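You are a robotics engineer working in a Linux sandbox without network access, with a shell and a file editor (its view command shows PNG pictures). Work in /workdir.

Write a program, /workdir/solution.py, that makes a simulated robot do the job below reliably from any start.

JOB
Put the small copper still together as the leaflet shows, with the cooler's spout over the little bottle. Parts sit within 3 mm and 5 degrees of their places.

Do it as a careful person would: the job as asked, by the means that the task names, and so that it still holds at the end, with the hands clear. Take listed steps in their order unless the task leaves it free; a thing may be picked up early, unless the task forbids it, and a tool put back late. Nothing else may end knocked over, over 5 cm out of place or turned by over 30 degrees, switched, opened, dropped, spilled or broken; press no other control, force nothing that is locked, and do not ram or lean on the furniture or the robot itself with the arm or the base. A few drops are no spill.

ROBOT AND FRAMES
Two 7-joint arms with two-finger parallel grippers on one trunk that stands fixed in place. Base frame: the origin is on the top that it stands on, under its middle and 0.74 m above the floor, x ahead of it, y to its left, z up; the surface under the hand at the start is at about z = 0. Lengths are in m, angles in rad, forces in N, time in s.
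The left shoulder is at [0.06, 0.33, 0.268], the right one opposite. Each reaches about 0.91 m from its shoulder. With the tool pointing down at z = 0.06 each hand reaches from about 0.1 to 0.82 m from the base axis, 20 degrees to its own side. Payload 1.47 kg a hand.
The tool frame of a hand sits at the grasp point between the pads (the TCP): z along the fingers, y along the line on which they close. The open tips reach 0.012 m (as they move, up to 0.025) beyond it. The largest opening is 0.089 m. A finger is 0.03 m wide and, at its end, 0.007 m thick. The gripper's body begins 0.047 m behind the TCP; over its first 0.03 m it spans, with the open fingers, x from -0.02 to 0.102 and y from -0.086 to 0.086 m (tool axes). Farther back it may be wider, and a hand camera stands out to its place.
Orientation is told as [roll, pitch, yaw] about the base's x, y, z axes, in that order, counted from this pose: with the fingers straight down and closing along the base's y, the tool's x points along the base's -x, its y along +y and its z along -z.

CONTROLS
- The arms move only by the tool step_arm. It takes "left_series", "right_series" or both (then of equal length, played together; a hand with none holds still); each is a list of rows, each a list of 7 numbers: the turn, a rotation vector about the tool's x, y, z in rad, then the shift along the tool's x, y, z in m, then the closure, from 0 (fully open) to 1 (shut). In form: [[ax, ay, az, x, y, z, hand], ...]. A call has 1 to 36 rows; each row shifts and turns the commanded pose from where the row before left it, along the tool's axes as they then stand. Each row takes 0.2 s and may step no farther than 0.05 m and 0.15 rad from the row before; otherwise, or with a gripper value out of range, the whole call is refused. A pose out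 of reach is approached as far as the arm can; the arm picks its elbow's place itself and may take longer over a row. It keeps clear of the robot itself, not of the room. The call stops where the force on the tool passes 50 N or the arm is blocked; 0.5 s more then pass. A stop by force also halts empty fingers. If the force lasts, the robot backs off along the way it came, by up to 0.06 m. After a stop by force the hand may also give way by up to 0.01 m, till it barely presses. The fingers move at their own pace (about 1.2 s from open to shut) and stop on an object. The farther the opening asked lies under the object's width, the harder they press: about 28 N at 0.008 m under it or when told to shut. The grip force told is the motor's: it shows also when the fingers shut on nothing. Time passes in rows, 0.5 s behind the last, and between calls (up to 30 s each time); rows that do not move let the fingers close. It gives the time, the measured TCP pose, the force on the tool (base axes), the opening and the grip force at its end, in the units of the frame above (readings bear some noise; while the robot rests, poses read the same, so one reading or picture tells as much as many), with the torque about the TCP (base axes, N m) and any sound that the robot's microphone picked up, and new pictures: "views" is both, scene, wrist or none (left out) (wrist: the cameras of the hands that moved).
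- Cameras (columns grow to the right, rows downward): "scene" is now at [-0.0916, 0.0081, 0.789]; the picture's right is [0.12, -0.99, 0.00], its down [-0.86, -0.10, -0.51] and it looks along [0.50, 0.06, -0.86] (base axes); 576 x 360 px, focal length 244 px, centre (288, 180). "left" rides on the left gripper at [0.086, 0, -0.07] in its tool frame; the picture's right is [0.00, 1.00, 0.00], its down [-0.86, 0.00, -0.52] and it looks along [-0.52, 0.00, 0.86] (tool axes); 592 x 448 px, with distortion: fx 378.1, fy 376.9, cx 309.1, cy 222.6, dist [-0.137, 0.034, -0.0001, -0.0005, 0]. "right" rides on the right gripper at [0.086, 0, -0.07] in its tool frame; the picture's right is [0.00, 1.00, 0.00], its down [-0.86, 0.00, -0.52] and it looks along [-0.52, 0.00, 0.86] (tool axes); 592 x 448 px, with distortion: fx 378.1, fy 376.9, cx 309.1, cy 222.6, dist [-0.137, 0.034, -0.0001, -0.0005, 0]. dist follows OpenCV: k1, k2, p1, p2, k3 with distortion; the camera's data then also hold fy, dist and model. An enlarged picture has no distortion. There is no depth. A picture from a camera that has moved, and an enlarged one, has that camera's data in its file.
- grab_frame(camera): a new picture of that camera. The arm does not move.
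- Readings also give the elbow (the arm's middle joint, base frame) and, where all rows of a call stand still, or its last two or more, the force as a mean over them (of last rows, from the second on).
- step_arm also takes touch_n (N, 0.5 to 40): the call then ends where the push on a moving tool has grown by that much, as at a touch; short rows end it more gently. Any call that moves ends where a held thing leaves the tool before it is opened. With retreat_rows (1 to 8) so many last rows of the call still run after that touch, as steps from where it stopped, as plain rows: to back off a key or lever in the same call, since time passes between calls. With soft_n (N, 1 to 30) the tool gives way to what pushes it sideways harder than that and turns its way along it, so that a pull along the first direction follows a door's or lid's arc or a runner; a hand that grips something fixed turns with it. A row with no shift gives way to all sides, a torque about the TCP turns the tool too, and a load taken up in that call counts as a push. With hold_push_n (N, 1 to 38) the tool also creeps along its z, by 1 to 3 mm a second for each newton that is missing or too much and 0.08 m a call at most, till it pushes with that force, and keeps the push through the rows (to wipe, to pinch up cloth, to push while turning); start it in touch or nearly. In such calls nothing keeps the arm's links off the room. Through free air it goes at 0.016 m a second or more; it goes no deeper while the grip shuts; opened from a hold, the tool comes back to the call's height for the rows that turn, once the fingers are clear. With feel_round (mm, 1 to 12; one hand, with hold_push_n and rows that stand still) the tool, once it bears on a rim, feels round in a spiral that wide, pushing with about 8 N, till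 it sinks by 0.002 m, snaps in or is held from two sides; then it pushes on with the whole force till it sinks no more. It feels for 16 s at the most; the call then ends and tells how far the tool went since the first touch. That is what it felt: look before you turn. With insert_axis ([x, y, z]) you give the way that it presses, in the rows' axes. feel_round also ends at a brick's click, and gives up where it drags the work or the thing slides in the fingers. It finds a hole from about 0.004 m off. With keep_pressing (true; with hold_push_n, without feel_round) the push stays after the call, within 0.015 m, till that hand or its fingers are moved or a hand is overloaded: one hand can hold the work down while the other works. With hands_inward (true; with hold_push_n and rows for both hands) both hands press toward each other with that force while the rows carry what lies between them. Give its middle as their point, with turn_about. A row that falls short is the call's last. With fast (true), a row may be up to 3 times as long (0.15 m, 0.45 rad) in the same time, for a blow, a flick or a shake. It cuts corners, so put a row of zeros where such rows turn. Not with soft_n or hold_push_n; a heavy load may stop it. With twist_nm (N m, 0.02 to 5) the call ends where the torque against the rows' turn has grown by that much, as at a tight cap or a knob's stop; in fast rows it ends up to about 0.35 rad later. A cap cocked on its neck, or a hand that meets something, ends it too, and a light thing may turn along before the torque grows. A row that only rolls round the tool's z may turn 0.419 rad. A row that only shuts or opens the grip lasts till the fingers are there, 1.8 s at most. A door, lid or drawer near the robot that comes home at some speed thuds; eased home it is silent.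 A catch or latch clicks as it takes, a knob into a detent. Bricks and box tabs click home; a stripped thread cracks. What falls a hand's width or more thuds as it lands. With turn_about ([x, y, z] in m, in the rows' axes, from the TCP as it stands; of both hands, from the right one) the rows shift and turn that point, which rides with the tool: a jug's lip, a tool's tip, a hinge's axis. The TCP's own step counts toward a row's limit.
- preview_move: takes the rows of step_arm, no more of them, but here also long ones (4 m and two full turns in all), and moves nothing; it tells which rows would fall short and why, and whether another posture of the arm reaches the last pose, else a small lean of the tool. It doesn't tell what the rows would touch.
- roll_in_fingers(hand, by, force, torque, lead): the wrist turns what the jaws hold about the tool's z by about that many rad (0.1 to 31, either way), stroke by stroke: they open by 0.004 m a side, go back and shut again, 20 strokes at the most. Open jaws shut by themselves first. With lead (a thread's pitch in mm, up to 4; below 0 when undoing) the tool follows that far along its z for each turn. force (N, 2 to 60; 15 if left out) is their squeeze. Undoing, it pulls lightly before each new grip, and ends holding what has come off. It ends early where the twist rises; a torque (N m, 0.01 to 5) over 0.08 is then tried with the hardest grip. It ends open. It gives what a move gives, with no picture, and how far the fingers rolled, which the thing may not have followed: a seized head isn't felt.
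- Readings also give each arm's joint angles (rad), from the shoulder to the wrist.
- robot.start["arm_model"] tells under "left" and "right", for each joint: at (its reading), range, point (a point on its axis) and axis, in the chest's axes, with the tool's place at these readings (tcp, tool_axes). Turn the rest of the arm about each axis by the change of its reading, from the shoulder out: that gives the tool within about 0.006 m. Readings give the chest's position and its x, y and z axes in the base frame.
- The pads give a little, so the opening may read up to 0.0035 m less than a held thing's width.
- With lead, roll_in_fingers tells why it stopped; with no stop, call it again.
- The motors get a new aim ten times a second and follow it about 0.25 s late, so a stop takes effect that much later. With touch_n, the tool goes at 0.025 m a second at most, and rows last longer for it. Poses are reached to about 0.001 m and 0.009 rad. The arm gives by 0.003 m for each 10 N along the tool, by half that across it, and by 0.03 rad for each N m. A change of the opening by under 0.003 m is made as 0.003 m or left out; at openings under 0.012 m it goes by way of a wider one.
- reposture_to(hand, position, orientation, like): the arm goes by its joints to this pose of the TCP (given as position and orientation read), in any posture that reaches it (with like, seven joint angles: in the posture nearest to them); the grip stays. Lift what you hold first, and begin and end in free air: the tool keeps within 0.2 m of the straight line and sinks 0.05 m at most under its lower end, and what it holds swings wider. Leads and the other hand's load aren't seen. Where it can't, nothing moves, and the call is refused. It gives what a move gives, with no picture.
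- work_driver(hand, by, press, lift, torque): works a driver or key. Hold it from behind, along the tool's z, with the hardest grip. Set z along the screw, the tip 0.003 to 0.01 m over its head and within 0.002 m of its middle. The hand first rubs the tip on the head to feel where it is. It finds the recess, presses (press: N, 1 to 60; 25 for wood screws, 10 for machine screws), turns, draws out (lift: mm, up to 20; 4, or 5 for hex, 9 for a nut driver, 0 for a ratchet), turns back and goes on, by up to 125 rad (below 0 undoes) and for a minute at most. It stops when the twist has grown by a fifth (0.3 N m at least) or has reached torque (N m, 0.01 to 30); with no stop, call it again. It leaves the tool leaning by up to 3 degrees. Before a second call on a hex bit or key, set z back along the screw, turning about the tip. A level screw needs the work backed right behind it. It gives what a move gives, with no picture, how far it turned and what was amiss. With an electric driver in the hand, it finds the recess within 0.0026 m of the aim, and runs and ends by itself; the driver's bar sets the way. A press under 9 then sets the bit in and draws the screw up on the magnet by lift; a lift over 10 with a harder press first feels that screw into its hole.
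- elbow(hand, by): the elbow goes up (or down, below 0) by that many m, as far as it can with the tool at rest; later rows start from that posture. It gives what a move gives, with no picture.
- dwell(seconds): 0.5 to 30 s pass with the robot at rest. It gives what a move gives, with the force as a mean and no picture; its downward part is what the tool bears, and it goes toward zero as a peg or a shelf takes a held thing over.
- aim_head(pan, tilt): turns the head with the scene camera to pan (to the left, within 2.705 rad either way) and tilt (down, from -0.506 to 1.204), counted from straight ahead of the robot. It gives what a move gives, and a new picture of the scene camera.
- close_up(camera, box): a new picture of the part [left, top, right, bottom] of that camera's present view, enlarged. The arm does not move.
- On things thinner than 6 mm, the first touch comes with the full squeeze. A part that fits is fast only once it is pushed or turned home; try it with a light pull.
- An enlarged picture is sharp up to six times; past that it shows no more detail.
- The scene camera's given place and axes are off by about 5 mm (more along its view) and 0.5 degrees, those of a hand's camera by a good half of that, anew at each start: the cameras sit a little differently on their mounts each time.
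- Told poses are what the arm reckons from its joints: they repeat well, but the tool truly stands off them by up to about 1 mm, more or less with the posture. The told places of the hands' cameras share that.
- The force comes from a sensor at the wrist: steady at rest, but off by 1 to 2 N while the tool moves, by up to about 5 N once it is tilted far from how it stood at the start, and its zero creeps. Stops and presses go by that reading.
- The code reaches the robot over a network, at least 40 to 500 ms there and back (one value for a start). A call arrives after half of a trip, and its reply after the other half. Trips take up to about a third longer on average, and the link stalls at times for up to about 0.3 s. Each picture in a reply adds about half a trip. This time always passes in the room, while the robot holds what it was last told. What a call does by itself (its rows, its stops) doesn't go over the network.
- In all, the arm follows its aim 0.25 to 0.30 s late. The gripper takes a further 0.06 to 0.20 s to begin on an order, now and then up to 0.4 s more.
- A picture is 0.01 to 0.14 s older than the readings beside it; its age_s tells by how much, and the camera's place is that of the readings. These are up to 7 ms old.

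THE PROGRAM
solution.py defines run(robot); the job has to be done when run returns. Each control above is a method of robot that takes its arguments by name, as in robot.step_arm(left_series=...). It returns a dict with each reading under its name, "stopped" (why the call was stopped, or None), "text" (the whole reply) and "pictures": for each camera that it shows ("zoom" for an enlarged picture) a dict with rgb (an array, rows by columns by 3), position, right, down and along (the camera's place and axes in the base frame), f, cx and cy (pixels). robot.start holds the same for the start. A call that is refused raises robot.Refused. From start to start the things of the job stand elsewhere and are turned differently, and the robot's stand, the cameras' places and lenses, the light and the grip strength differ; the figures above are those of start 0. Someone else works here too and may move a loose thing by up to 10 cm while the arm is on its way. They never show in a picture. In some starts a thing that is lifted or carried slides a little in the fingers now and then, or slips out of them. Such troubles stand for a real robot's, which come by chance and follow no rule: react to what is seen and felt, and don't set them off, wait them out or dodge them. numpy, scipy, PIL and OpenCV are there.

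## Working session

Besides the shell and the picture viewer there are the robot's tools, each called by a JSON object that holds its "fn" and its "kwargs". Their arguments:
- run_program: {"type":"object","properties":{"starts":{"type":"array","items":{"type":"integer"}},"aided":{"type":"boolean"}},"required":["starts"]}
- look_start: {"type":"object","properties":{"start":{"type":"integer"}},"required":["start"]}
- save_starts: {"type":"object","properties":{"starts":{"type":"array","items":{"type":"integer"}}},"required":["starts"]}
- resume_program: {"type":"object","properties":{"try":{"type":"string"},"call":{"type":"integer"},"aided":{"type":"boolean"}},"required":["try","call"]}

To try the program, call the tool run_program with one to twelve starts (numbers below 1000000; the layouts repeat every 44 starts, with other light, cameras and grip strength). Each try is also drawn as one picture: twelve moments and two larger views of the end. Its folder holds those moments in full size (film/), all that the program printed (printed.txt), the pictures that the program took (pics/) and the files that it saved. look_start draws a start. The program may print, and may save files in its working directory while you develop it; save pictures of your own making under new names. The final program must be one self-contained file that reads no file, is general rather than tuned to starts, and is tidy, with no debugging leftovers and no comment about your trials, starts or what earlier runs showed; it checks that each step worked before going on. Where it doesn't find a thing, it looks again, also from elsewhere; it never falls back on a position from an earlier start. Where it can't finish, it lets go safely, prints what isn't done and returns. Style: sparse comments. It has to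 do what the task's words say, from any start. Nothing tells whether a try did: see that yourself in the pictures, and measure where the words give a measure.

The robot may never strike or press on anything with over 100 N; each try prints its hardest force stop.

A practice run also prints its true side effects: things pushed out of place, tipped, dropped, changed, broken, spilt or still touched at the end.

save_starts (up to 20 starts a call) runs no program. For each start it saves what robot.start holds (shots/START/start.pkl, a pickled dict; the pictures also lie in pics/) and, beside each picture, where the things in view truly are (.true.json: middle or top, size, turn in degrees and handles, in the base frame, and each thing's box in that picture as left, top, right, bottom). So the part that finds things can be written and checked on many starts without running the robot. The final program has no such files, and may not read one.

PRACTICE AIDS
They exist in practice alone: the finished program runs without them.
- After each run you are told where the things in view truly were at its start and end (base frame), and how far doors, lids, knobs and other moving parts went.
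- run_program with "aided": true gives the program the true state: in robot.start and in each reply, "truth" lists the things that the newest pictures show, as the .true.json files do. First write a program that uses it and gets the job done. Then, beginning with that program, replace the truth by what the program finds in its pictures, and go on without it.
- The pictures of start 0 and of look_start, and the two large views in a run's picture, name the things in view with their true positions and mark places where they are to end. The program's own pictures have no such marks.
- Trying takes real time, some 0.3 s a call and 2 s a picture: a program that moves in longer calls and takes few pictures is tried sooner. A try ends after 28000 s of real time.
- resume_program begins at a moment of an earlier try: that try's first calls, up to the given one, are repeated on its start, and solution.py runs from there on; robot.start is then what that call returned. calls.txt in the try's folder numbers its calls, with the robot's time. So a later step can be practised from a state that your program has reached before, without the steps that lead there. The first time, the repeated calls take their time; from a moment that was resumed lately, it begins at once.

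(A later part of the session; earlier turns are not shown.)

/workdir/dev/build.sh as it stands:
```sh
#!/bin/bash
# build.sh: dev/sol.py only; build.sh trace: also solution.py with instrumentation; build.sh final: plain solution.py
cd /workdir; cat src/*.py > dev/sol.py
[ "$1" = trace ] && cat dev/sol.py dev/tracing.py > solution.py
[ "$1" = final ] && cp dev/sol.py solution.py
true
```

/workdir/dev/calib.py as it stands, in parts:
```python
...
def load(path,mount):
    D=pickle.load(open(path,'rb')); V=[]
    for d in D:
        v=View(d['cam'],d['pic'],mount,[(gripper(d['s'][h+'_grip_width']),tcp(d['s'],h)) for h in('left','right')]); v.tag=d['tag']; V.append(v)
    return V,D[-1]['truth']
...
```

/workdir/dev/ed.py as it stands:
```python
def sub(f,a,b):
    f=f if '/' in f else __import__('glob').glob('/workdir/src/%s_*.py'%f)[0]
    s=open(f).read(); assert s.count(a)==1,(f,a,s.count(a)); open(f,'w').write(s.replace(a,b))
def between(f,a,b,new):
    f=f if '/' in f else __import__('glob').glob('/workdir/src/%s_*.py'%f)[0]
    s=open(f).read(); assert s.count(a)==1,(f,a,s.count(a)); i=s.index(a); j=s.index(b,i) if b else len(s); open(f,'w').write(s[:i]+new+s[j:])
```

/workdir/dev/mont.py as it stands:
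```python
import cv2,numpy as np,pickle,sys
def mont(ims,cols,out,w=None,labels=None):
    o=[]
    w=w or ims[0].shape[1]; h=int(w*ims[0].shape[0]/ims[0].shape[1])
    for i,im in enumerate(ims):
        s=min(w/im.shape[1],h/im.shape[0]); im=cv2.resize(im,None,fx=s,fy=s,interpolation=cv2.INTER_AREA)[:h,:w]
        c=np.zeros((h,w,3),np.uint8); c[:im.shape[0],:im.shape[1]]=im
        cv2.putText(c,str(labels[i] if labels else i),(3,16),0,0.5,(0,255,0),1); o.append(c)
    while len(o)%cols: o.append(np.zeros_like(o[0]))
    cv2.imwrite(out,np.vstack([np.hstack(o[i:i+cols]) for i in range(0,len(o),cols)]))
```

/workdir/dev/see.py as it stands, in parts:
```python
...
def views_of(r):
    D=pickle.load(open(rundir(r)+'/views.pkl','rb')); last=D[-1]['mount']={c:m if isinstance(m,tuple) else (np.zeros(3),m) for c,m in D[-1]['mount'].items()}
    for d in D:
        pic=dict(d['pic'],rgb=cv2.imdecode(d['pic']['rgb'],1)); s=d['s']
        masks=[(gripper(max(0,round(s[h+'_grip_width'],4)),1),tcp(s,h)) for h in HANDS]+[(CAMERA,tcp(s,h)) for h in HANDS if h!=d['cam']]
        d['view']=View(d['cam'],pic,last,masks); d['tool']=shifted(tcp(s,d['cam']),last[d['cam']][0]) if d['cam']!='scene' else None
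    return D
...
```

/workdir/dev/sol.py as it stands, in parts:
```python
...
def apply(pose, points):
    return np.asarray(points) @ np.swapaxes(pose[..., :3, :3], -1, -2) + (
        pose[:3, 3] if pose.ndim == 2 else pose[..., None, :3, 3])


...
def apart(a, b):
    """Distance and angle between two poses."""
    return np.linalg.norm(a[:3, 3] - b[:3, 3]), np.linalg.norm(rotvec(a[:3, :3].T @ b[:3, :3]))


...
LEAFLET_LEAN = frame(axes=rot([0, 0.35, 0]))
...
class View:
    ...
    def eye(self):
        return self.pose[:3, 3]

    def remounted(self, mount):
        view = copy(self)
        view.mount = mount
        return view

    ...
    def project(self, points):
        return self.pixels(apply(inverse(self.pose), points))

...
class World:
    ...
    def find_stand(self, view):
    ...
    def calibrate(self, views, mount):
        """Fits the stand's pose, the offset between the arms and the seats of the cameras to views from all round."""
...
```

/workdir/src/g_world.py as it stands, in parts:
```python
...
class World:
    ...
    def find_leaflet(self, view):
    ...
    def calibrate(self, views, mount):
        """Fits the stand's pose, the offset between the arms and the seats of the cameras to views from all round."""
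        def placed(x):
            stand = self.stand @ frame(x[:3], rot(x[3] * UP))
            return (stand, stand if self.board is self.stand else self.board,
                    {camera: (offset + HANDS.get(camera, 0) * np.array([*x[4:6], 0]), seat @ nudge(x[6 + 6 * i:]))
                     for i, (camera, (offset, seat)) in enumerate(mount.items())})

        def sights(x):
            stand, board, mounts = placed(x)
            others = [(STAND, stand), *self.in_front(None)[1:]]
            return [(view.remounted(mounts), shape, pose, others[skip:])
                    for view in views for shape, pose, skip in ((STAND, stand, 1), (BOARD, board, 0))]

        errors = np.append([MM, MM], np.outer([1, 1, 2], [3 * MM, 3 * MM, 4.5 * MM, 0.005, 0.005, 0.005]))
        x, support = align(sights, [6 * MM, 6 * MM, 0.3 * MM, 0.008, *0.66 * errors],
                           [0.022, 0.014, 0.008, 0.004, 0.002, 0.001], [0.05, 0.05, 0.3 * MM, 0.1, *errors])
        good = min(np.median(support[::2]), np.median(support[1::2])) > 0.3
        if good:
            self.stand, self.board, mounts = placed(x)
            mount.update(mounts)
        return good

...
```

```bash
cd /workdir && cat src/c_edges.py; cat dev/see.py | head -40
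```

```text
# ---------------------------------------------------------------- pictures and edge fitting

PAINTS = "cbkuvw"
GAMMA = 2.2
LINEAR = ((np.arange(256, dtype=np.float32) + 10) / 255) ** GAMMA


class View:
    """An undistorted picture, with the camera's pose and the things known to stand in front of it."""

    def __init__(self, camera, picture, mount, masks=()):
        self.camera, self.picture, self.mount, self.masks = camera, picture, mount, list(masks)
        self.rgb = np.asarray(picture["rgb"], np.uint8)
        self.told = frame(picture["position"], Rotation.from_matrix(
            np.array([picture["right"], picture["down"], picture["along"]]).T).as_matrix())
        self.f, self.centre = picture["f"], np.array([picture["cx"], picture["cy"]]) - 0.5
        self.size = np.array(self.rgb.shape[1::-1])
        self.cache = {}

    @property
    def pose(self):
        offset, seat = self.mount[self.camera]
        return shifted(self.told @ seat, offset)

    @property
    def eye(self):
        return self.pose[:3, 3]

    def remounted(self, mount):
        view = copy(self)
        view.mount = mount
        return view

    def masked(self, *things):
        return View(self.camera, self.picture, self.mount, self.masks + list(things))

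    def pixels(self, local):
        return self.centre + self.f * local[..., :2] / np.maximum(local[..., 2:], 1e-3)

    def project(self, points):
        return self.pixels(apply(inverse(self.pose), points))

    def contains(self, pixels, margin=0):
        return np.all((pixels >= margin) & (pixels <= self.size - 1 - margin), -1)

    def on_plane(self, pixels, height):
        rays = np.concatenate([(pixels - self.centre) / self.f, np.ones_like(pixels[..., :1])], -1)
        rays = rays @ self.pose[:3, :3].T
        return self.eye + rays * (height - self.eye[2]) / np.minimum(rays[..., 2:], -1e-3)

    def smooth(self, sigma):
        return cv2.GaussianBlur(self.rgb.astype(np.float32), (0, 0), sigma)

    def linear(self, sigma):
        """The smoothed picture in linear light, where bright things don't look larger than they are."""
        return cv2.GaussianBlur(LINEAR[self.rgb], (0, 0), sigma)

    @cached_property
    def clear(self):
        """1 where the picture shows the table or things on it, 0 where a mask covers them."""
        mask = np.ones(self.rgb.shape[:2], np.uint8)
        for shape, pose in self.masks:
            for solid in shape.solids:
                balls = Shape(solid).balls
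                local = apply(inverse(self.pose) @ pose, balls[:, :3])
                front = local[:, 2] > balls[:, 3] + 0.01
                pixels, radii = self.pixels(local[front]), 2 + 1.2 * self.f * balls[front, 3] / local[front, 2]
                for pixel, radius in zip(pixels, radii):
                    cv2.circle(mask, pixel.astype(int), int(radius), 0, -1)
                if front.any() and not isinstance(solid, Balls):
                    cv2.fillConvexPoly(mask, cv2.convexHull(pixels.astype(np.int32)), 0)
        return mask

    def paints(self):
        """How much each pixel looks like each paint, judged against the wood around it."""
        spots = self.on_plane(lattice(np.arange(0, self.size[0], 4), np.arange(0, self.size[1], 4)), 0)
        table = np.all(np.abs(spots[..., :2] - (0.3, 0.05)) < (0.3, 0.55), -1).T & (self.clear[::4, ::4] > 0)
        wood = np.median(self.rgb[::4, ::4][table | (table.mean() < 0.05)], axis=0).astype(np.float32)
        red, light, blue = np.moveaxis(np.log((self.smooth(0.7) + 8) / (wood + 8)), -1, 0)
        red, blue = red - light, blue - light
        warm = red + 0.25 * light
        copper = ramp(warm, 0.1, 0.25)
        lavender = ramp(blue, 0.35, 0.65) * ramp(red, -0.3, -0.1) * ramp(-light, 0, 0.5)
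        return dict(c=copper, v=lavender, u=ramp(blue - red, 0.95, 1.15),
                    b=ramp(0.3 * light - blue, 0.1, 0.3) * ramp(-warm, -0.35, -0.2),
                    k=ramp(-light, 0.6, 1.1) * (1 - copper), p=ramp(blue - red, 0.35, 0.55) * ramp(light, -0.1, 0.2))

    def slopes(self):
        """Edge strength of each pixel, for edges that run in each of eight directions."""
        image = self.smooth(0.9)
        dx, dy = (cv2.Sobel(image, -1, *order, ksize=1) for order in ((1, 0), (0, 1)))
        across = np.array([np.linalg.norm(dy * np.cos(a) - dx * np.sin(a), axis=-1)
                           for a in np.arange(8, dtype=np.float32) * np.pi / 8])
        strength = np.maximum(across - 1.5 * np.roll(across, 4, 0), 0) / (4 + 0.06 * np.linalg.norm(image, axis=-1))
        return strength ** 2 / (strength ** 2 + 1)

    def layers(self, blur):
        """Edge and paint maps in one stack, with edges widened by blur pixels and an empty border."""
        if not self.cache:
            paints = self.paints()
            maps = [*self.slopes(), *(paints[c] for c in PAINTS[:-1]), np.ones_like(self.clear)]
            self.cache[0] = np.array([255 * layer for layer in maps]).astype(np.uint8)
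        if blur not in self.cache:
            stack = self.cache[0].copy()
            kernel = cv2.getStructuringElement(cv2.MORPH_ELLIPSE, (2 * (blur // 2) + 1,) * 2)
            stack[:8] = [cv2.GaussianBlur(cv2.dilate(slope, kernel), (0, 0), 0.5 * blur) for slope in stack[:8]]
            self.cache[blur] = np.pad(stack * self.clear, ((0, 0), (1, 1), (1, 1)))
        return self.cache[blur]

    def hidden(self, points, others=()):
        out = np.zeros(len(points), bool)
        for shape, pose in self.masks + list(others):
            back = inverse(pose)
            out |= shape.blocks(apply(back, points), apply(back, self.eye))
        return out


def nudge(x):
    return frame(x[:3], rot(x[3:6]))


def visible_edges(view, shape, pose, others, count):
    """Points on a shape's edges that a view shows, with their tangents, in the shape's frame."""
    eye = apply(inverse(pose), view.eye)
    points, tangents, outward = shape.edges(eye, min(shape.radius, 0.15) * 12 / count)
    keep = view.contains(view.project(apply(pose, points)), 4)
    points, tangents, lifted = points[keep], tangents[keep], (points + 0.7 * MM * outward)[keep]
    keep = ~shape.blocks(lifted, eye)
    keep[keep] = ~view.hidden(apply(pose, lifted[keep]), others)
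    return points[keep], tangents[keep]


def edge_profiles(view, pixels, normals, step, half):
    """How strongly the colour changes across each edge point, at 2 * half + 1 offsets along its normal."""
    offsets = np.arange(-half - 1, half + 2) * step
    image = view.linear(0.7 if step < 1.5 else 1.2 if step < 3 else 2.0)
    line = pixels[:, None] + offsets[:, None] * normals[:, None]
    strips = []
    for side in (-1.5, 0, 1.5):
        at = (line + side * step * normals[:, None, ::-1] * [1, -1]).astype(np.float32)
        strips.append(cv2.remap(image, at[..., 0], at[..., 1], cv2.INTER_LINEAR, borderMode=cv2.BORDER_REPLICATE))
    mean = np.mean(strips, axis=0)
    across = np.linalg.norm(mean[:, 2:] - mean[:, :-2], axis=-1)
    lengthwise = np.linalg.norm(strips[2] - strips[0], axis=-1)[:, 1:-1]
    level = cv2.blur(np.linalg.norm(mean[:, 1:-1], axis=-1), (2 * int(6 / step) + 1, 1))
    return np.maximum(across - 0.5 * lengthwise, 0) / (level * (0.11 + 0.028 * level ** (-1 / GAMMA)))


def align(sights, spread, reaches, prior=None, start=None, count=300):
    """Adjusts parameters until modelled edges lie on edges in the pictures.

    sights(x) lists (view, shape, pose, other things in the way) for parameters x. spread is how far each may be off,
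    reaches how far (m) each round searches, and prior pulls them to zero. Returns x and the share of edges found
    in each sight.
    """
    spread = np.asarray(spread, float)
    x = np.zeros(len(spread)) if start is None else np.array(start, float)
    pull = 1 / np.asarray(10 * spread if prior is None else prior, float)
    random = np.random.default_rng(0)
    half, support = 12, np.zeros(len(sights(x)))
    for reach in reaches:
        trials = [sights(x + 0.02 * d) for d in np.diag(spread)]
        jacobians, profiles, steps, owners = [], [], [], []
        for i, (view, shape, pose, others) in enumerate(sights(x)):
            points, tangents = visible_edges(view, shape, pose, others, count)
            if len(points) < 5:
                continue
            world = apply(pose, points)
            pixels = view.project(world)
            normals = unit(view.project(apply(pose, points + 1e-4 * tangents)) - pixels)[:, ::-1] * [1, -1]
            step = max(0.5, reach * view.f / np.linalg.norm(world - view.eye, axis=-1).mean() / half)
            moved = [trial[i][0].project(apply(trial[i][2], points)) - pixels for trial in trials]
            jacobians.append(np.sum(np.array(moved) * normals, -1).T / (0.02 * spread) / step)
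            profiles.append(edge_profiles(view, pixels, normals, step, half))
            steps.append(np.full(len(points), step))
            owners.append(np.full(len(points), i))
        if sum(map(len, steps)) < 20:
            return x, 0 * support
        jacobian, profile, step, owner = map(np.concatenate, (jacobians, profiles, steps, owners))
        padded = np.pad(profile, ((0, 0), (1, 1)), constant_values=np.inf)
        before, after = padded[:, :-2], padded[:, 2:]
        peak = (profile > before) & (profile >= after)
        strength = np.where(peak, profile ** 2 / (profile ** 2 + 1), 0)
        with np.errstate(invalid="ignore", divide="ignore"):
            vertex = (after - before) / (4 * profile - 2 * before - 2 * after)
        place = np.arange(-half, half + 1) + np.where(peak, vertex, 0)
        change = np.zeros(len(x))
        if reach > 1.5 * MM:
            change = consensus(strength, jacobian, spread * reach / reaches[0], x, pull, random)
        for width in (2.0, 1.5, 1.0, 1.0, 1.0):
            error = place - (jacobian @ change)[:, None]
            weight = strength * np.exp(-0.5 * (error / width) ** 2)
            weight /= weight.sum(1, keepdims=True) + 0.15
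            trust = weight.sum(1) * 0.1 / width ** 2
            normal = jacobian.T @ (trust[:, None] * jacobian) + np.diag(pull ** 2)
            change += np.linalg.solve(normal, jacobian.T @ (np.sum(weight * error, 1) * 0.1 / width ** 2)
                                      - pull ** 2 * (x + change))
        x += change
        error = (place - (jacobian @ change)[:, None]) * step[:, None]
        found = np.max(strength * np.exp(-0.5 * (error / 1.2) ** 2), 1)
        support = np.bincount(owner, found, len(support)) / (np.bincount(owner, None, len(support)) + 5)
    return x, support


def consensus(strength, jacobian, spread, x, pull, random):
    """The change of parameters that most edge points agree on, by narrowing random search."""
    half = strength.shape[1] // 2
    chosen = random.permutation(len(strength))[:500]
    strength, jacobian = strength[chosen].astype(np.float32), jacobian[chosen]
    mean, scatter = np.zeros(len(x)), np.diag(spread ** 2)
    for width in (2.0, 1.6, 1.3, 1.0, 1.0):
        table = np.pad(cv2.GaussianBlur(strength, (9, 1), width), ((0, 0), (1, 1)))
        changes = random.multivariate_normal(mean, scatter, 600, method="cholesky")
        changes[0] = mean
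        cells = np.clip(np.rint(changes @ jacobian.T).astype(int) + half + 1, 0, 2 * half + 2)
        score = table[np.arange(len(table)), cells].mean(1) * width - 0.002 * np.sum(((x + changes) * pull) ** 2, 1)
        best = changes[np.argsort(-score)[:25]]
        mean, scatter = best[:6].mean(0), 0.8 * np.atleast_2d(np.cov(best.T)) + 0.1 * scatter
    return mean


def fit_pose(shape, pose, views, spread, reaches, others=(), prior=None, pivot=None):
    """Refines a pose from views. spread (3 shifts, 3 turns) is in the axes of pivot, the shape's middle by default."""
    pivot = frame(apply(pose, shape.middle)) if pivot is None else pivot
    spread = np.asarray(spread, float)
    free = np.diag(spread)[spread > 0] > 0
    within = inverse(pivot) @ pose

    def placed(x):
        return pivot @ nudge(x @ free) @ within

    x, support = align(lambda x: [(view, shape, placed(x), others) for view in views], free @ spread, reaches,
                       None if prior is None else free @ np.asarray(prior, float))
    return placed(x), support
import sys,glob; sys.path.insert(0,'dev')
from calib import *
BY={p.name:p for p in PARTS}
np.set_printoptions(precision=1,suppress=True,linewidth=170)
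def rundir(r): return r if '/' in r else glob.glob('/workdir/runs/'+r.replace(':','_start')+('' if ':' in r else '_*'))[0]
def views_of(r):
    D=pickle.load(open(rundir(r)+'/views.pkl','rb')); last=D[-1]['mount']={c:m if isinstance(m,tuple) else (np.zeros(3),m) for c,m in D[-1]['mount'].items()}
    for d in D:
        pic=dict(d['pic'],rgb=cv2.imdecode(d['pic']['rgb'],1)); s=d['s']
        masks=[(gripper(max(0,round(s[h+'_grip_width'],4)),1),tcp(s,h)) for h in HANDS]+[(CAMERA,tcp(s,h)) for h in HANDS if h!=d['cam']]
        d['view']=View(d['cam'],pic,last,masks); d['tool']=shifted(tcp(s,d['cam']),last[d['cam']][0]) if d['cam']!='scene' else None
    return D
def show(d,crop=True,overlay=True):
    v=d['view']; items={BY[n]:p for n,p in d['poses'].items()}; focus=None
    for f in d['fits']: items[BY[f[1]]]=f[3]; focus=(BY[f[1]],f[3])
    it=[(p.shape,x) for p,x in items.items()]+([(STAND,d['stand'])] if d['stand'] is not None else [])
    k=2 if crop and focus else 1
    im=draw(v,it if overlay else [],scale=k)
    if crop and focus:
        c=apply(focus[1],focus[0].shape.middle); u=v.project(c)*k; r=int(k*1.35*focus[0].shape.radius*v.f/np.linalg.norm(c-v.eye))
        im=np.pad(im,((2*r,2*r),(2*r,2*r),(0,0)))[int(u[1])+r:int(u[1])+3*r,int(u[0])+r:int(u[0])+3*r]
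    return im
if __name__=='__main__':
    D=views_of(sys.argv[1]); a=[x for x in sys.argv[2:] if x[0]!='-']; o=[x for x in sys.argv[2:] if x[0]=='-']
    ims=[show(D[int(n)],'-w' not in o,'-r' not in o) for n in a]; c=min(len(ims),3 if len(ims)!=4 else 2)
    mont(ims,c,'/tmp/a.png',{1:900,2:600,3:460}[c],a)
```

```bash
cd /workdir && cat > dev/cal5.py <<'EOF'
import sys; sys.path.insert(0,'dev')
from see import *
import see, calib, time
import sol
orig=sol.align
last={}
def spy(*a,**k):
    r=orig(*a,**k); last['s']=r[1]; return r
sol.align=spy
for r in sys.argv[1:]:
    D=pickle.load(open(r+'/views.pkl','rb'))
    n=next(i for i,d in enumerate(D) if d['poses'] or (i and d['cam']=='scene'))
    D=views_of(r)[:n]
    mount={c:(np.zeros(3),np.eye(4)) for c in ('left','right','scene')}
    views=[d['view'].remounted(mount) for d in D]
    w=World(); w.find_stand(views[0]); out=[]
    probe=np.array([[.3,.3,.02],[.3,-.3,.02],[.5,0,.02],[.15,0,.02]])
    prev=None
    for k in range(3):
        t=time.time(); w.calibrate(views,mount); s=last['s']
        px=views[0].project(probe)
        out.append('sc %.2f %.2f hand %.2f min %.2f'%(s[0],s[1],s[2:].mean(),s[2::2].min())+('' if prev is None else ' dpx %.1f dst %.1f'%(np.linalg.norm(px-prev[0],axis=1).max(),apart(prev[1],w.stand)[0]*1e3)))
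        prev=px,w.stand
    print(r.split('/')[-1],n,' | '.join(out),'%.0fs'%(time.time()-t),flush=True)
EOF
export OMP_NUM_THREADS=1 OPENBLAS_NUM_THREADS=1; head -12 dev/calib.py; (python3 dev/cal5.py runs/033_start* runs/028_start* > /tmp/c1.txt 2>&1 &  python3 dev/cal5.py runs/032_start* runs/029_start* > /tmp/c2.txt 2>&1; wait); cat /tmp/c1.txt /tmp/c2.txt
```

```text
import sys,pickle,time,copy; sys.path.insert(0,'dev')
from sol import *
import sol
from mont import mont
def tcp(s,h): return frame(s[h+'_position'],Rotation.from_euler('xyz',s[h+'_orientation']).as_matrix()@DOWNWARD)
def load(path,mount):
    D=pickle.load(open(path,'rb')); V=[]
    for d in D:
        v=View(d['cam'],d['pic'],mount,[(gripper(d['s'][h+'_grip_width']),tcp(d['s'],h)) for h in('left','right')]); v.tag=d['tag']; V.append(v)
    return V,D[-1]['truth']
def draw(v,items,others=(),scale=1):
    im=v.rgb[:,:,::-1].copy()
033_start68 9 sc 0.58 0.73 hand 0.69 min 0.22 | sc 0.58 0.73 hand 0.69 min 0.22 dpx 0.1 dst 0.0 | sc 0.58 0.73 hand 0.69 min 0.22 dpx 0.0 dst 0.0 2s
033_start70 9 sc 0.60 0.68 hand 0.66 min 0.51 | sc 0.60 0.68 hand 0.66 min 0.51 dpx 0.2 dst 0.0 | sc 0.59 0.68 hand 0.66 min 0.51 dpx 0.0 dst 0.0 1s
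033_start71 9 sc 0.53 0.62 hand 0.64 min 0.18 | sc 0.53 0.62 hand 0.64 min 0.19 dpx 0.2 dst 0.0 | sc 0.53 0.62 hand 0.64 min 0.19 dpx 0.0 dst 0.0 2s
033_start72 9 sc 0.57 0.69 hand 0.67 min 0.26 | sc 0.57 0.69 hand 0.67 min 0.26 dpx 0.1 dst 0.0 | sc 0.57 0.69 hand 0.67 min 0.26 dpx 0.1 dst 0.0 2s
033_start73 9 sc 0.55 0.73 hand 0.63 min 0.50 | sc 0.55 0.73 hand 0.63 min 0.50 dpx 0.1 dst 0.0 | sc 0.55 0.74 hand 0.63 min 0.50 dpx 0.1 dst 0.0 2s
033_start74 9 sc 0.56 0.63 hand 0.66 min 0.49 | sc 0.56 0.62 hand 0.66 min 0.49 dpx 0.0 dst 0.0 | sc 0.56 0.62 hand 0.66 min 0.49 dpx 0.0 dst 0.0 2s
033_start76 9 sc 0.57 0.68 hand 0.65 min 0.37 | sc 0.57 0.66 hand 0.65 min 0.37 dpx 1.0 dst 0.0 | sc 0.57 0.67 hand 0.65 min 0.37 dpx 0.4 dst 0.0 2s
033_start78 9 sc 0.19 0.54 hand 0.70 min 0.54 | sc 0.19 0.54 hand 0.69 min 0.53 dpx 0.4 dst 0.0 | sc 0.19 0.54 hand 0.69 min 0.53 dpx 0.1 dst 0.0 1s
028_start46 9 sc 0.60 0.67 hand 0.72 min 0.59 | sc 0.60 0.67 hand 0.72 min 0.58 dpx 0.2 dst 0.0 | sc 0.60 0.67 hand 0.72 min 0.59 dpx 0.0 dst 0.0 2s
028_start49 9 sc 0.55 0.68 hand 0.70 min 0.51 | sc 0.55 0.68 hand 0.70 min 0.51 dpx 0.1 dst 0.0 | sc 0.55 0.69 hand 0.70 min 0.51 dpx 0.0 dst 0.0 2s
028_start52 9 sc 0.61 0.70 hand 0.71 min 0.58 | sc 0.61 0.70 hand 0.71 min 0.58 dpx 0.1 dst 0.0 | sc 0.61 0.70 hand 0.71 min 0.58 dpx 0.0 dst 0.0 1s
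028_start59 9 sc 0.54 0.62 hand 0.69 min 0.52 | sc 0.54 0.62 hand 0.69 min 0.52 dpx 0.1 dst 0.0 | sc 0.54 0.62 hand 0.69 min 0.52 dpx 0.1 dst 0.0 2s
028_start62 9 sc 0.53 0.65 hand 0.69 min 0.00 | sc 0.53 0.66 hand 0.69 min 0.00 dpx 0.4 dst 0.0 | sc 0.53 0.66 hand 0.69 min 0.00 dpx 0.1 dst 0.0 1s
028_start63 9 sc 0.62 0.68 hand 0.67 min 0.52 | sc 0.62 0.69 hand 0.67 min 0.53 dpx 0.1 dst 0.0 | sc 0.62 0.69 hand 0.67 min 0.53 dpx 0.0 dst 0.0 1s
028_start69 9 sc 0.55 0.70 hand 0.71 min 0.47 | sc 0.55 0.70 hand 0.71 min 0.47 dpx 0.1 dst 0.0 | sc 0.55 0.70 hand 0.71 min 0.47 dpx 0.0 dst 0.0 1s
028_start82 9 sc 0.58 0.75 hand 0.70 min 0.51 | sc 0.58 0.75 hand 0.70 min 0.51 dpx 0.0 dst 0.0 | sc 0.58 0.75 hand 0.70 min 0.51 dpx 0.0 dst 0.0 1s
032_start56 9 sc 0.53 0.64 hand 0.68 min 0.38 | sc 0.53 0.64 hand 0.69 min 0.39 dpx 0.2 dst 0.0 | sc 0.53 0.64 hand 0.69 min 0.39 dpx 0.1 dst 0.0 2s
032_start58 9 sc 0.57 0.65 hand 0.69 min 0.59 | sc 0.57 0.65 hand 0.69 min 0.59 dpx 0.1 dst 0.0 | sc 0.57 0.65 hand 0.69 min 0.59 dpx 0.0 dst 0.0 2s
032_start60 9 sc 0.53 0.61 hand 0.69 min 0.58 | sc 0.53 0.62 hand 0.69 min 0.58 dpx 0.4 dst 0.0 | sc 0.53 0.63 hand 0.69 min 0.58 dpx 0.1 dst 0.0 2s
032_start61 9 sc 0.57 0.68 hand 0.67 min 0.50 | sc 0.57 0.69 hand 0.67 min 0.51 dpx 0.1 dst 0.0 | sc 0.57 0.69 hand 0.67 min 0.50 dpx 0.0 dst 0.0 2s
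032_start64 9 sc 0.49 0.61 hand 0.65 min 0.48 | sc 0.49 0.61 hand 0.65 min 0.48 dpx 0.1 dst 0.0 | sc 0.49 0.61 hand 0.65 min 0.49 dpx 0.0 dst 0.0 1s
032_start66 9 sc 0.54 0.70 hand 0.63 min 0.46 | sc 0.53 0.70 hand 0.63 min 0.45 dpx 0.1 dst 0.0 | sc 0.53 0.70 hand 0.63 min 0.45 dpx 0.0 dst 0.0 1s
032_start67 9 sc 0.54 0.70 hand 0.71 min 0.58 | sc 0.54 0.70 hand 0.71 min 0.58 dpx 0.2 dst 0.0 | sc 0.54 0.70 hand 0.71 min 0.58 dpx 0.0 dst 0.0 1s
032_start88 9 sc 0.61 0.71 hand 0.71 min 0.58 | sc 0.61 0.71 hand 0.71 min 0.58 dpx 0.1 dst 0.0 | sc 0.61 0.71 hand 0.71 min 0.58 dpx 0.0 dst 0.0 1s
029_start47 9 sc 0.61 0.69 hand 0.69 min 0.58 | sc 0.61 0.69 hand 0.69 min 0.58 dpx 0.1 dst 0.0 | sc 0.61 0.69 hand 0.69 min 0.58 dpx 0.1 dst 0.0 2s
029_start48 9 sc 0.58 0.65 hand 0.73 min 0.60 | sc 0.58 0.66 hand 0.73 min 0.60 dpx 0.1 dst 0.0 | sc 0.58 0.66 hand 0.73 min 0.60 dpx 0.0 dst 0.0 1s
029_start50 9 sc 0.51 0.72 hand 0.66 min 0.22 | sc 0.51 0.72 hand 0.66 min 0.22 dpx 0.1 dst 0.0 | sc 0.51 0.72 hand 0.66 min 0.22 dpx 0.0 dst 0.0 2s
029_start51 9 sc 0.50 0.71 hand 0.68 min 0.33 | sc 0.50 0.71 hand 0.68 min 0.33 dpx 0.1 dst 0.0 | sc 0.50 0.72 hand 0.68 min 0.33 dpx 0.1 dst 0.0 1s
029_start53 9 sc 0.56 0.64 hand 0.69 min 0.56 | sc 0.56 0.65 hand 0.69 min 0.56 dpx 0.5 dst 0.0 | sc 0.55 0.65 hand 0.69 min 0.56 dpx 0.3 dst 0.0 1s
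029_start55 9 sc 0.49 0.59 hand 0.65 min 0.52 | sc 0.49 0.59 hand 0.65 min 0.52 dpx 0.1 dst 0.0 | sc 0.49 0.59 hand 0.65 min 0.52 dpx 0.0 dst 0.0 1s
029_start56 9 sc 0.50 0.60 hand 0.69 min 0.37 | sc 0.50 0.60 hand 0.68 min 0.37 dpx 0.1 dst 0.0 | sc 0.50 0.60 hand 0.69 min 0.37 dpx 0.0 dst 0.0 1s
029_start88 9 sc 0.61 0.68 hand 0.71 min 0.58 | sc 0.61 0.68 hand 0.71 min 0.58 dpx 0.1 dst 0.0 | sc 0.61 0.68 hand 0.71 min 0.58 dpx 0.0 dst 0.0 1s
```

```bash
cd /workdir && python3 - <<'EOF'
import sys; sys.path.insert(0,'dev')
from ed import *
sub('g',"good = min(np.median(support[::2]), np.median(support[1::2])) > 0.3","good = min(support[0], np.median(support[::2]), np.median(support[1::2])) > 0.3")
EOF
grep -n "good = " src/g_world.py; bash dev/build.sh; cat > dev/leaf.py <<'EOF'
import sys; sys.path.insert(0,'dev')
from see import *
ims=[];names=[]
for r in sys.argv[1:]:
    D=views_of(r)[:1]; v=D[0]['view']; w=World(); w.find_leaflet(v)
    ys,zs=np.meshgrid(np.linspace(.21,-.21,420),np.linspace(.28,0,280))
    P=apply(w.leaflet@LEAFLET_LEAN,np.stack([0*ys,ys,zs],-1).reshape(-1,3))
    u=v.project(P).reshape(280,420,2).astype(np.float32)
    ims.append(cv2.remap(v.rgb[:,:,::-1].copy(),u[...,0],u[...,1],cv2.INTER_CUBIC)); names.append(r[-7:])
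mont(ims,4,'/tmp/a.png',420,names)
EOF
python3 dev/leaf.py runs/033_start* runs/032_start*
```

```text
162:        good = min(support[0], np.median(support[::2]), np.median(support[1::2])) > 0.3
```

View /tmp/a.png

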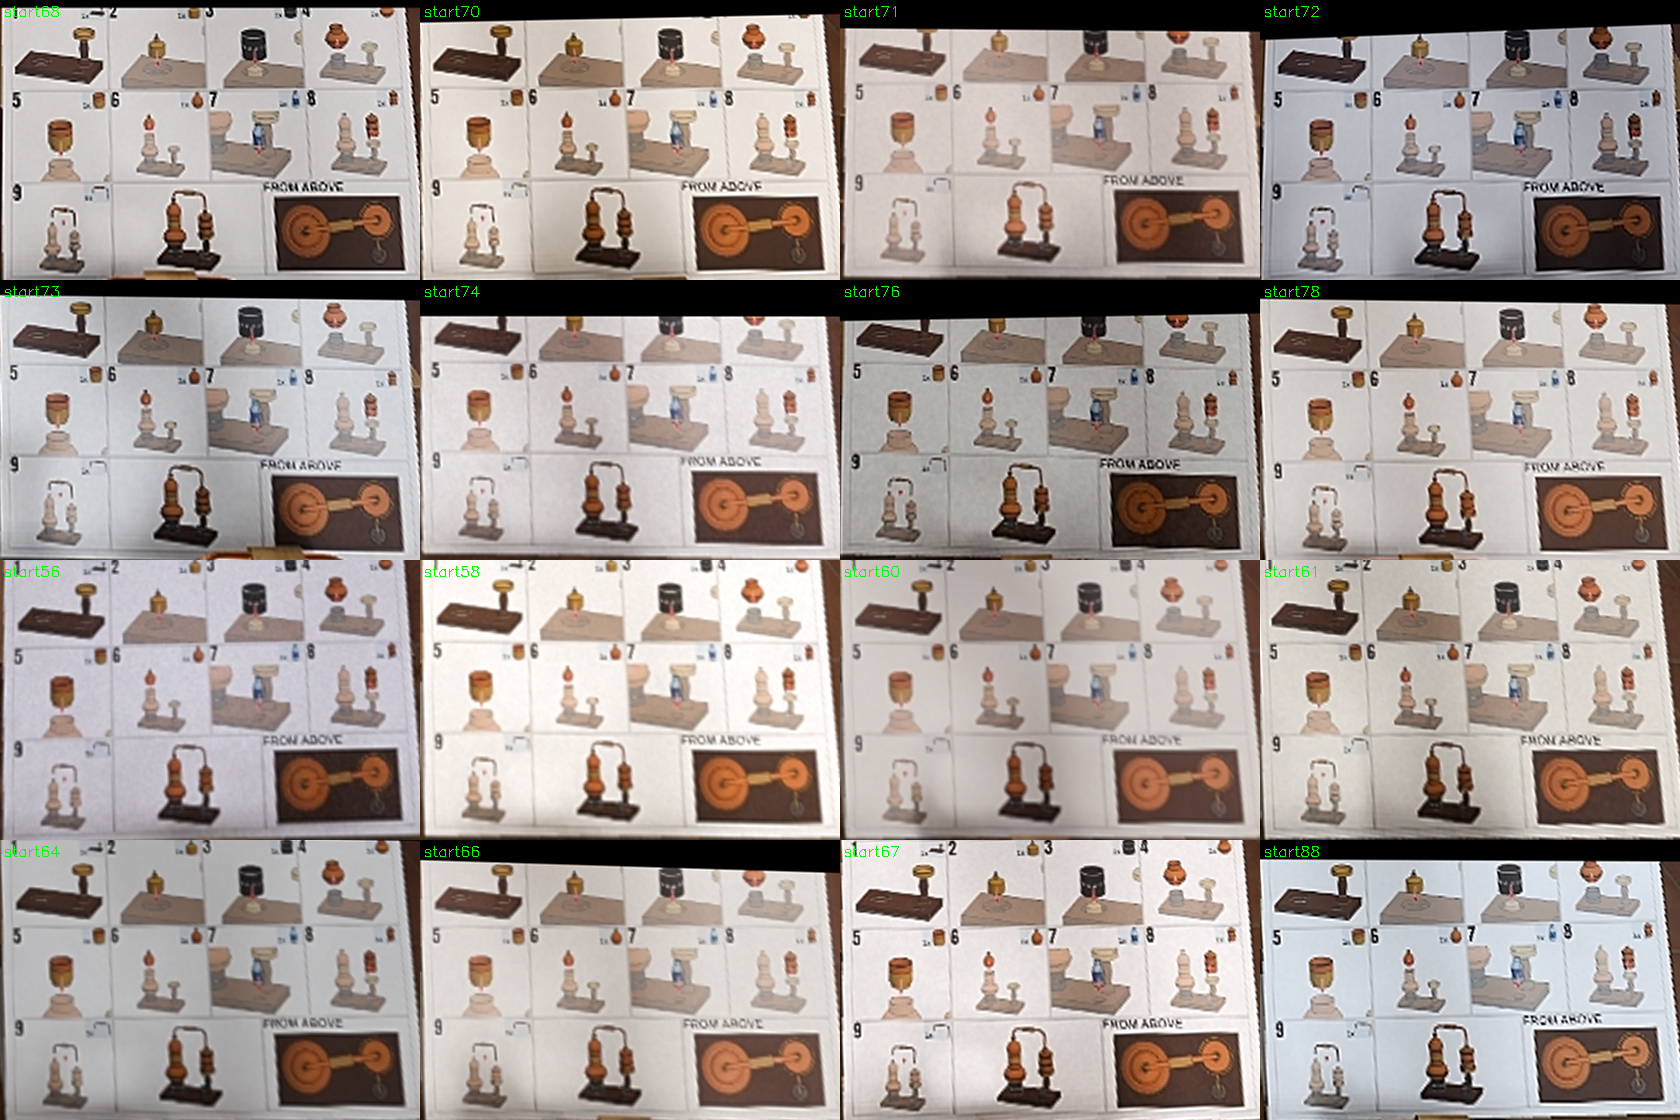

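```bash
cd /workdir && bash dev/build.sh trace && cp -r src /tmp/src_033
```

```text
(no output)
```

{"fn": "run_program", "kwargs": {"starts": [57,75,77,79,80,81,83,89], "aided": true}}

```text
start 57: the program ran to its end; ended at 501 s after 243 calls; force stops 0; side effects: none; picture: runs/034_start57/film.png
truly, at the start (base frame, m): spirit burner middle [0.278, 0.301, 0.034], turned -99.0 degrees; fire drum middle [0.224, 0.382, 0.035], turned -122.0 degrees; copper boiler middle [0.399, 0.308, 0.054], turned -107.0 degrees; brass lavender column middle [0.476, 0.417, 0.038], turned -27.0 degrees; copper onion head middle [0.241, -0.004, 0.049], turned 101.0 degrees; little bottle middle [0.219, -0.112, 0.03], turned -25.0 degrees; copper cooler middle [0.313, -0.2, 0.06], turned -90.0 degrees; swan neck pipe middle [0.44, -0.135, 0.061], turned -90.0 degrees; still stand middle [0.355, 0.115, 0.072], turned -90.0 degrees; still leaflet middle [0.624, -0.183, 0.133], turned -87.0 degrees; still board middle [0.365, 0.115, 0.032], turned -90.0 degrees
truly, at the end (base frame, m): spirit burner middle [0.36, 0.175, 0.04], turned -78.0 degrees; fire drum middle [0.361, 0.175, 0.052], turned -127.0 degrees; copper boiler middle [0.361, 0.175, 0.112], turned -109.0 degrees; brass lavender column middle [0.362, 0.174, 0.168], turned -31.0 degrees; copper onion head middle [0.361, 0.174, 0.219], turned 112.0 degrees; little bottle middle [0.319, 0.044, 0.054], turned -29.0 degrees; copper cooler middle [0.361, 0.045, 0.17], turned -89.0 degrees; swan neck pipe middle [0.369, 0.11, 0.251], turned -83.0 degrees
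truly, parts that move: fruit cabinet fifth third drawer slides from 0 (shut) to 296 (open) mm: 0 at the start, 0 to 0 on the way, 0 at the end; egg timer dial turns from 0 (shut) to 300 (open) degrees: 0 at the start, 0 to 0 on the way, 0 at the end
The still is assembled.

start 75: the program ran to its end; ended at 417 s after 194 calls; force stops 0; side effects: none; picture: runs/034_start75/film.png
truly, at the start (base frame, m): spirit burner middle [0.383, 0.309, 0.034], turned -159.0 degrees; fire drum middle [0.216, 0.269, 0.034], turned 86.0 degrees; copper boiler middle [0.485, 0.278, 0.054], turned -120.0 degrees; brass lavender column middle [0.471, 0.066, 0.038], turned -69.0 degrees; copper onion head middle [0.251, -0.151, 0.049], turned -75.0 degrees; little bottle middle [0.197, -0.225, 0.014], turned -92.0 degrees; copper cooler middle [0.313, -0.3, 0.06], turned -90.0 degrees; swan neck pipe middle [0.44, -0.235, 0.061], turned -90.0 degrees; still stand middle [0.355, 0.015, 0.072], turned -90.0 degrees; still board middle [0.365, 0.015, 0.032], turned -90.0 degrees; still leaflet middle [0.614, -0.3, 0.133], turned -92.0 degrees
truly, at the end (base frame, m): spirit burner middle [0.36, 0.074, 0.04], turned -159.0 degrees; fire drum middle [0.36, 0.075, 0.052], turned -51.0 degrees; copper boiler middle [0.361, 0.074, 0.112], turned -124.0 degrees; brass lavender column middle [0.361, 0.074, 0.168], turned -74.0 degrees; copper onion head middle [0.361, 0.074, 0.219], turned -83.0 degrees; little bottle middle [0.294, 0.267, 0.042], turned -9.0 degrees; copper cooler middle [0.313, -0.3, 0.06], turned -90.0 degrees; swan neck pipe middle [0.44, -0.235, 0.061], turned -90.0 degrees; still stand middle [0.355, 0.015, 0.072], turned -90.0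 degrees; still board middle [0.365, 0.015, 0.032], turned -90.0 degrees
truly, parts that move: fruit cabinet fifth third drawer slides from 0 (shut) to 296 (open) mm: 0 at the start, 0 to 0 on the way, 0 at the end
Stopped: the left arm has no safe way out. Not in place: bottle, cooler, pipe.

start 77: the program ran to its end; ended at 513 s after 246 calls; force stops 0; side effects: none; picture: runs/034_start77/film.png
truly, at the start (base frame, m): spirit burner middle [0.252, 0.36, 0.034], turned -74.0 degrees; copper boiler middle [0.336, 0.402, 0.054], turned -95.0 degrees; brass lavender column middle [0.458, 0.479, 0.033], turned 126.0 degrees; copper onion head middle [0.117, 0.109, 0.029], turned 93.0 degrees; little bottle middle [0.27, -0.082, 0.042], turned -52.0 degrees; copper cooler middle [0.263, -0.15, 0.06], turned -90.0 degrees; swan neck pipe middle [0.39, -0.085, 0.061], turned -90.0 degrees; still leaflet middle [0.567, -0.083, 0.133], turned -89.0 degrees; still stand middle [0.305, 0.165, 0.072], turned -90.0 degrees; still board middle [0.315, 0.165, 0.032], turned -90.0 degrees
truly, at the end (base frame, m): fire drum middle [0.311, 0.225, 0.052], turned 168.0 degrees; copper boiler middle [0.311, 0.224, 0.112], turned -123.0 degrees; brass lavender column middle [0.311, 0.224, 0.168], turned -137.0 degrees; copper onion head middle [0.311, 0.225, 0.219], turned 81.0 degrees; little bottle middle [0.269, 0.095, 0.054], turned 60.0 degrees; copper cooler middle [0.311, 0.095, 0.17], turned -91.0 degrees; swan neck pipe middle [0.319, 0.16, 0.251], turned -83.0 degrees
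truly, parts that move: fruit cabinet fifth third drawer slides from 0 (shut) to 296 (open) mm: 0 at the start, 0 to 0 on the way, 0 at the end; egg timer dial turns from 0 (shut) to 300 (open) degrees: 0 at the start, 0 to 0 on the way, 0 at the end
The still is assembled.

start 79: the program ran to its end; ended at 476 s after 242 calls; force stops 0; side effects: none; picture: runs/034_start79/film.png
truly, at the start (base frame, m): spirit burner middle [0.255, 0.088, 0.034], turned 169.0 degrees; fire drum middle [0.252, 0.318, 0.04], turned -179.0 degrees; copper boiler middle [0.42, 0.255, 0.054], turned -90.0 degrees; brass lavender column middle [0.327, 0.281, 0.038], turned 80.0 degrees; copper onion head middle [0.305, -0.105, 0.049], turned -90.0 degrees; little bottle middle [0.197, -0.187, 0.03], turned 109.0 degrees; copper cooler middle [0.313, -0.25, 0.06], turned -90.0 degrees; swan neck pipe middle [0.44, -0.185, 0.061], turned -90.0 degrees; still stand middle [0.355, 0.065, 0.072], turned -90.0 degrees; still leaflet middle [0.61, -0.173, 0.133], turned -91.0 degrees; still board middle [0.365, 0.065, 0.032], turned -90.0 degrees
truly, at the end (base frame, m): spirit burner middle [0.36, 0.124, 0.04], turned 164.0 degrees; fire drum middle [0.361, 0.125, 0.052], turned 166.0 degrees; copper boiler middle [0.362, 0.125, 0.112], turned -95.0 degrees; brass lavender column middle [0.361, 0.125, 0.168], turned 86.0 degrees; copper onion head middle [0.361, 0.124, 0.219], turned -86.0 degrees; little bottle middle [0.319, -0.005, 0.054], turned 153.0 degrees; copper cooler middle [0.359, -0.004, 0.17], turned -91.0 degrees; swan neck pipe middle [0.368, 0.06, 0.251], turned -83.0 degrees
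truly, parts that move: fruit cabinet fifth third drawer slides from 0 (shut) to 296 (open) mm: 0 at the start, 0 to 0 on the way, 0 at the end
The still is assembled.

start 80: the program ran to its end; ended at 519 s after 253 calls; force stops 0; side effects: none; picture: runs/034_start80/film.png
truly, at the start (base frame, m): spirit burner middle [0.202, 0.061, 0.034], turned -107.0 degrees; fire drum middle [0.199, 0.302, 0.04], turned 79.0 degrees; copper boiler middle [0.37, 0.205, 0.054], turned -90.0 degrees; brass lavender column middle [0.436, 0.3, 0.038], turned -107.0 degrees; copper onion head middle [0.238, -0.164, 0.049], turned -1.0 degrees; little bottle middle [0.205, -0.242, 0.042], turned -171.0 degrees; copper cooler middle [0.295, -0.251, 0.06], turned 116.0 degrees; swan neck pipe middle [0.39, -0.235, 0.061], turned -90.0 degrees; still leaflet middle [0.578, -0.271, 0.133], turned -91.0 degrees; still stand middle [0.305, 0.015, 0.072], turned -90.0 degrees; still board middle [0.315, 0.015, 0.032], turned -90.0 degrees
truly, at the end (base frame, m): fire drum middle [0.31, 0.075, 0.052], turned 2.0 degrees; copper boiler middle [0.311, 0.074, 0.112], turned -94.0 degrees; brass lavender column middle [0.31, 0.074, 0.168], turned -101.0 degrees; copper onion head middle [0.31, 0.074, 0.219], turned 1.0 degrees; little bottle middle [0.269, -0.056, 0.054], turned 119.0 degrees; copper cooler middle [0.31, -0.056, 0.17], turned -90.0 degrees; swan neck pipe middle [0.318, 0.009, 0.251], turned -82.0 degrees
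truly, parts that move: fruit cabinet fifth third drawer slides from 0 (shut) to 296 (open) mm: 0 at the start, 0 to 0 on the way, 0 at the end; egg timer dial turns from 0 (shut) to 300 (open) degrees: 0 at the start, 0 to 0 on the way, 0 at the end
The still is assembled.

start 81: the program ran to its end; ended at 627 s after 270 calls; force stops 0; side effects: none; picture: runs/034_start81/film.png
truly, at the start (base frame, m): spirit burner middle [0.322, 0.43, 0.034], turned 100.0 degrees; copper boiler middle [0.435, 0.449, 0.054], turned 60.0 degrees; brass lavender column middle [0.325, 0.335, 0.038], turned -157.0 degrees; copper onion head middle [0.246, 0.271, 0.049], turned -92.0 degrees; little bottle middle [0.193, -0.053, 0.014], turned 90.0 degrees; copper cooler middle [0.313, -0.15, 0.06], turned -90.0 degrees; swan neck pipe middle [0.44, -0.085, 0.061], turned -90.0 degrees; still stand middle [0.355, 0.165, 0.072], turned -90.0 degrees; still board middle [0.365, 0.165, 0.032], turned -90.0 degrees; still leaflet middle [0.622, -0.166, 0.133], turned -89.0 degrees
truly, at the end (base frame, m): spirit burner middle [0.36, 0.224, 0.04], turned 97.0 degrees; fire drum middle [0.359, 0.225, 0.052], turned -57.0 degrees; copper boiler middle [0.361, 0.224, 0.112], turned 67.0 degrees; brass lavender column middle [0.36, 0.224, 0.168], turned -163.0 degrees; copper onion head middle [0.36, 0.224, 0.219], turned -53.0 degrees; little bottle middle [0.319, 0.095, 0.054], turned -27.0 degrees; copper cooler middle [0.361, 0.095, 0.17], turned -90.0 degrees; swan neck pipe middle [0.368, 0.159, 0.251], turned -82.0 degrees
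truly, parts that move: fruit cabinet fifth third drawer slides from 0 (shut) to 296 (open) mm: 0 at the start, 0 to 0 on the way, 0 at the end
The still is assembled.

start 83: the program ran to its end; ended at 534 s after 250 calls; force stops 0; side effects: none; picture: runs/034_start83/film.png
truly, at the start (base frame, m): spirit burner middle [0.28, 0.409, 0.034], turned 156.0 degrees; copper boiler middle [0.462, 0.291, 0.048], turned -138.0 degrees; brass lavender column middle [0.497, 0.43, 0.026], turned -85.0 degrees; copper onion head middle [0.255, -0.055, 0.049], turned -90.0 degrees; little bottle middle [0.144, -0.157, 0.03], turned 147.0 degrees; copper cooler middle [0.254, -0.146, 0.06], turned -99.0 degrees; swan neck pipe middle [0.39, -0.135, 0.061], turned -90.0 degrees; still leaflet middle [0.572, -0.154, 0.133], turned -90.0 degrees; still stand middle [0.305, 0.115, 0.072], turned -90.0 degrees; still board middle [0.315, 0.115, 0.032], turned -90.0 degrees
truly, at the end (base frame, m): spirit burner middle [0.311, 0.175, 0.04], turned 112.0 degrees; fire drum middle [0.311, 0.175, 0.052], turned -98.0 degrees; copper boiler middle [0.311, 0.174, 0.112], turned -45.0 degrees; brass lavender column middle [0.311, 0.174, 0.168], turned 146.0 degrees; copper onion head middle [0.312, 0.174, 0.219], turned -99.0 degrees; little bottle middle [0.269, 0.044, 0.054], turned 146.0 degrees; copper cooler middle [0.311, 0.045, 0.17], turned -90.0 degrees; swan neck pipe middle [0.32, 0.11, 0.251], turned -83.0 degrees
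truly, parts that move: egg timer dial turns from 0 (shut) to 300 (open) degrees: 0 at the start, 0 to 0 on the way, 0 at the end; fruit cabinet fifth third drawer slides from 0 (shut) to 296 (open) mm: 0 at the start, 0 to 0 on the way, 0 at the end
The still is assembled.

start 89: the program ran to its end; ended at 959 s after 371 calls; force stops 0; side effects: none; picture: runs/034_start89/film.png
truly, at the start (base frame, m): spirit burner middle [0.267, 0.168, 0.034], turned 146.0 degrees; fire drum middle [0.27, 0.266, 0.04], turned -84.0 degrees; copper boiler middle [0.477, 0.077, 0.054], turned 91.0 degrees; brass lavender column middle [0.48, 0.26, 0.038], turned 145.0 degrees; copper onion head middle [0.152, -0.208, 0.024], turned 64.0 degrees; little bottle middle [0.2, -0.294, 0.014], turned 88.0 degrees; copper cooler middle [0.346, -0.332, 0.06], turned 40.0 degrees; swan neck pipe middle [0.44, -0.285, 0.061], turned -90.0 degrees; still stand middle [0.355, -0.035, 0.072], turned -90.0 degrees; still board middle [0.365, -0.035, 0.032], turned -90.0 degrees; still leaflet middle [0.63, -0.307, 0.133], turned -88.0 degrees
truly, at the end (base frame, m): spirit burner middle [0.36, 0.025, 0.04], turned 144.0 degrees; fire drum middle [0.36, 0.025, 0.052], turned -78.0 degrees; copper boiler middle [0.361, 0.025, 0.112], turned 93.0 degrees; brass lavender column middle [0.361, 0.025, 0.168], turned 140.0 degrees; copper onion head middle [0.361, 0.025, 0.219], turned 168.0 degrees; little bottle middle [0.319, -0.105, 0.054], turned -76.0 degrees; copper cooler middle [0.361, -0.105, 0.17], turned -90.0 degrees; swan neck pipe middle [0.369, -0.04, 0.251], turned -83.0 degrees
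truly, parts that move: fruit cabinet fifth third drawer slides from 0 (shut) to 296 (open) mm: 0 at the start, 0 to 0 on the way, 0 at the end
The still is assembled.
```

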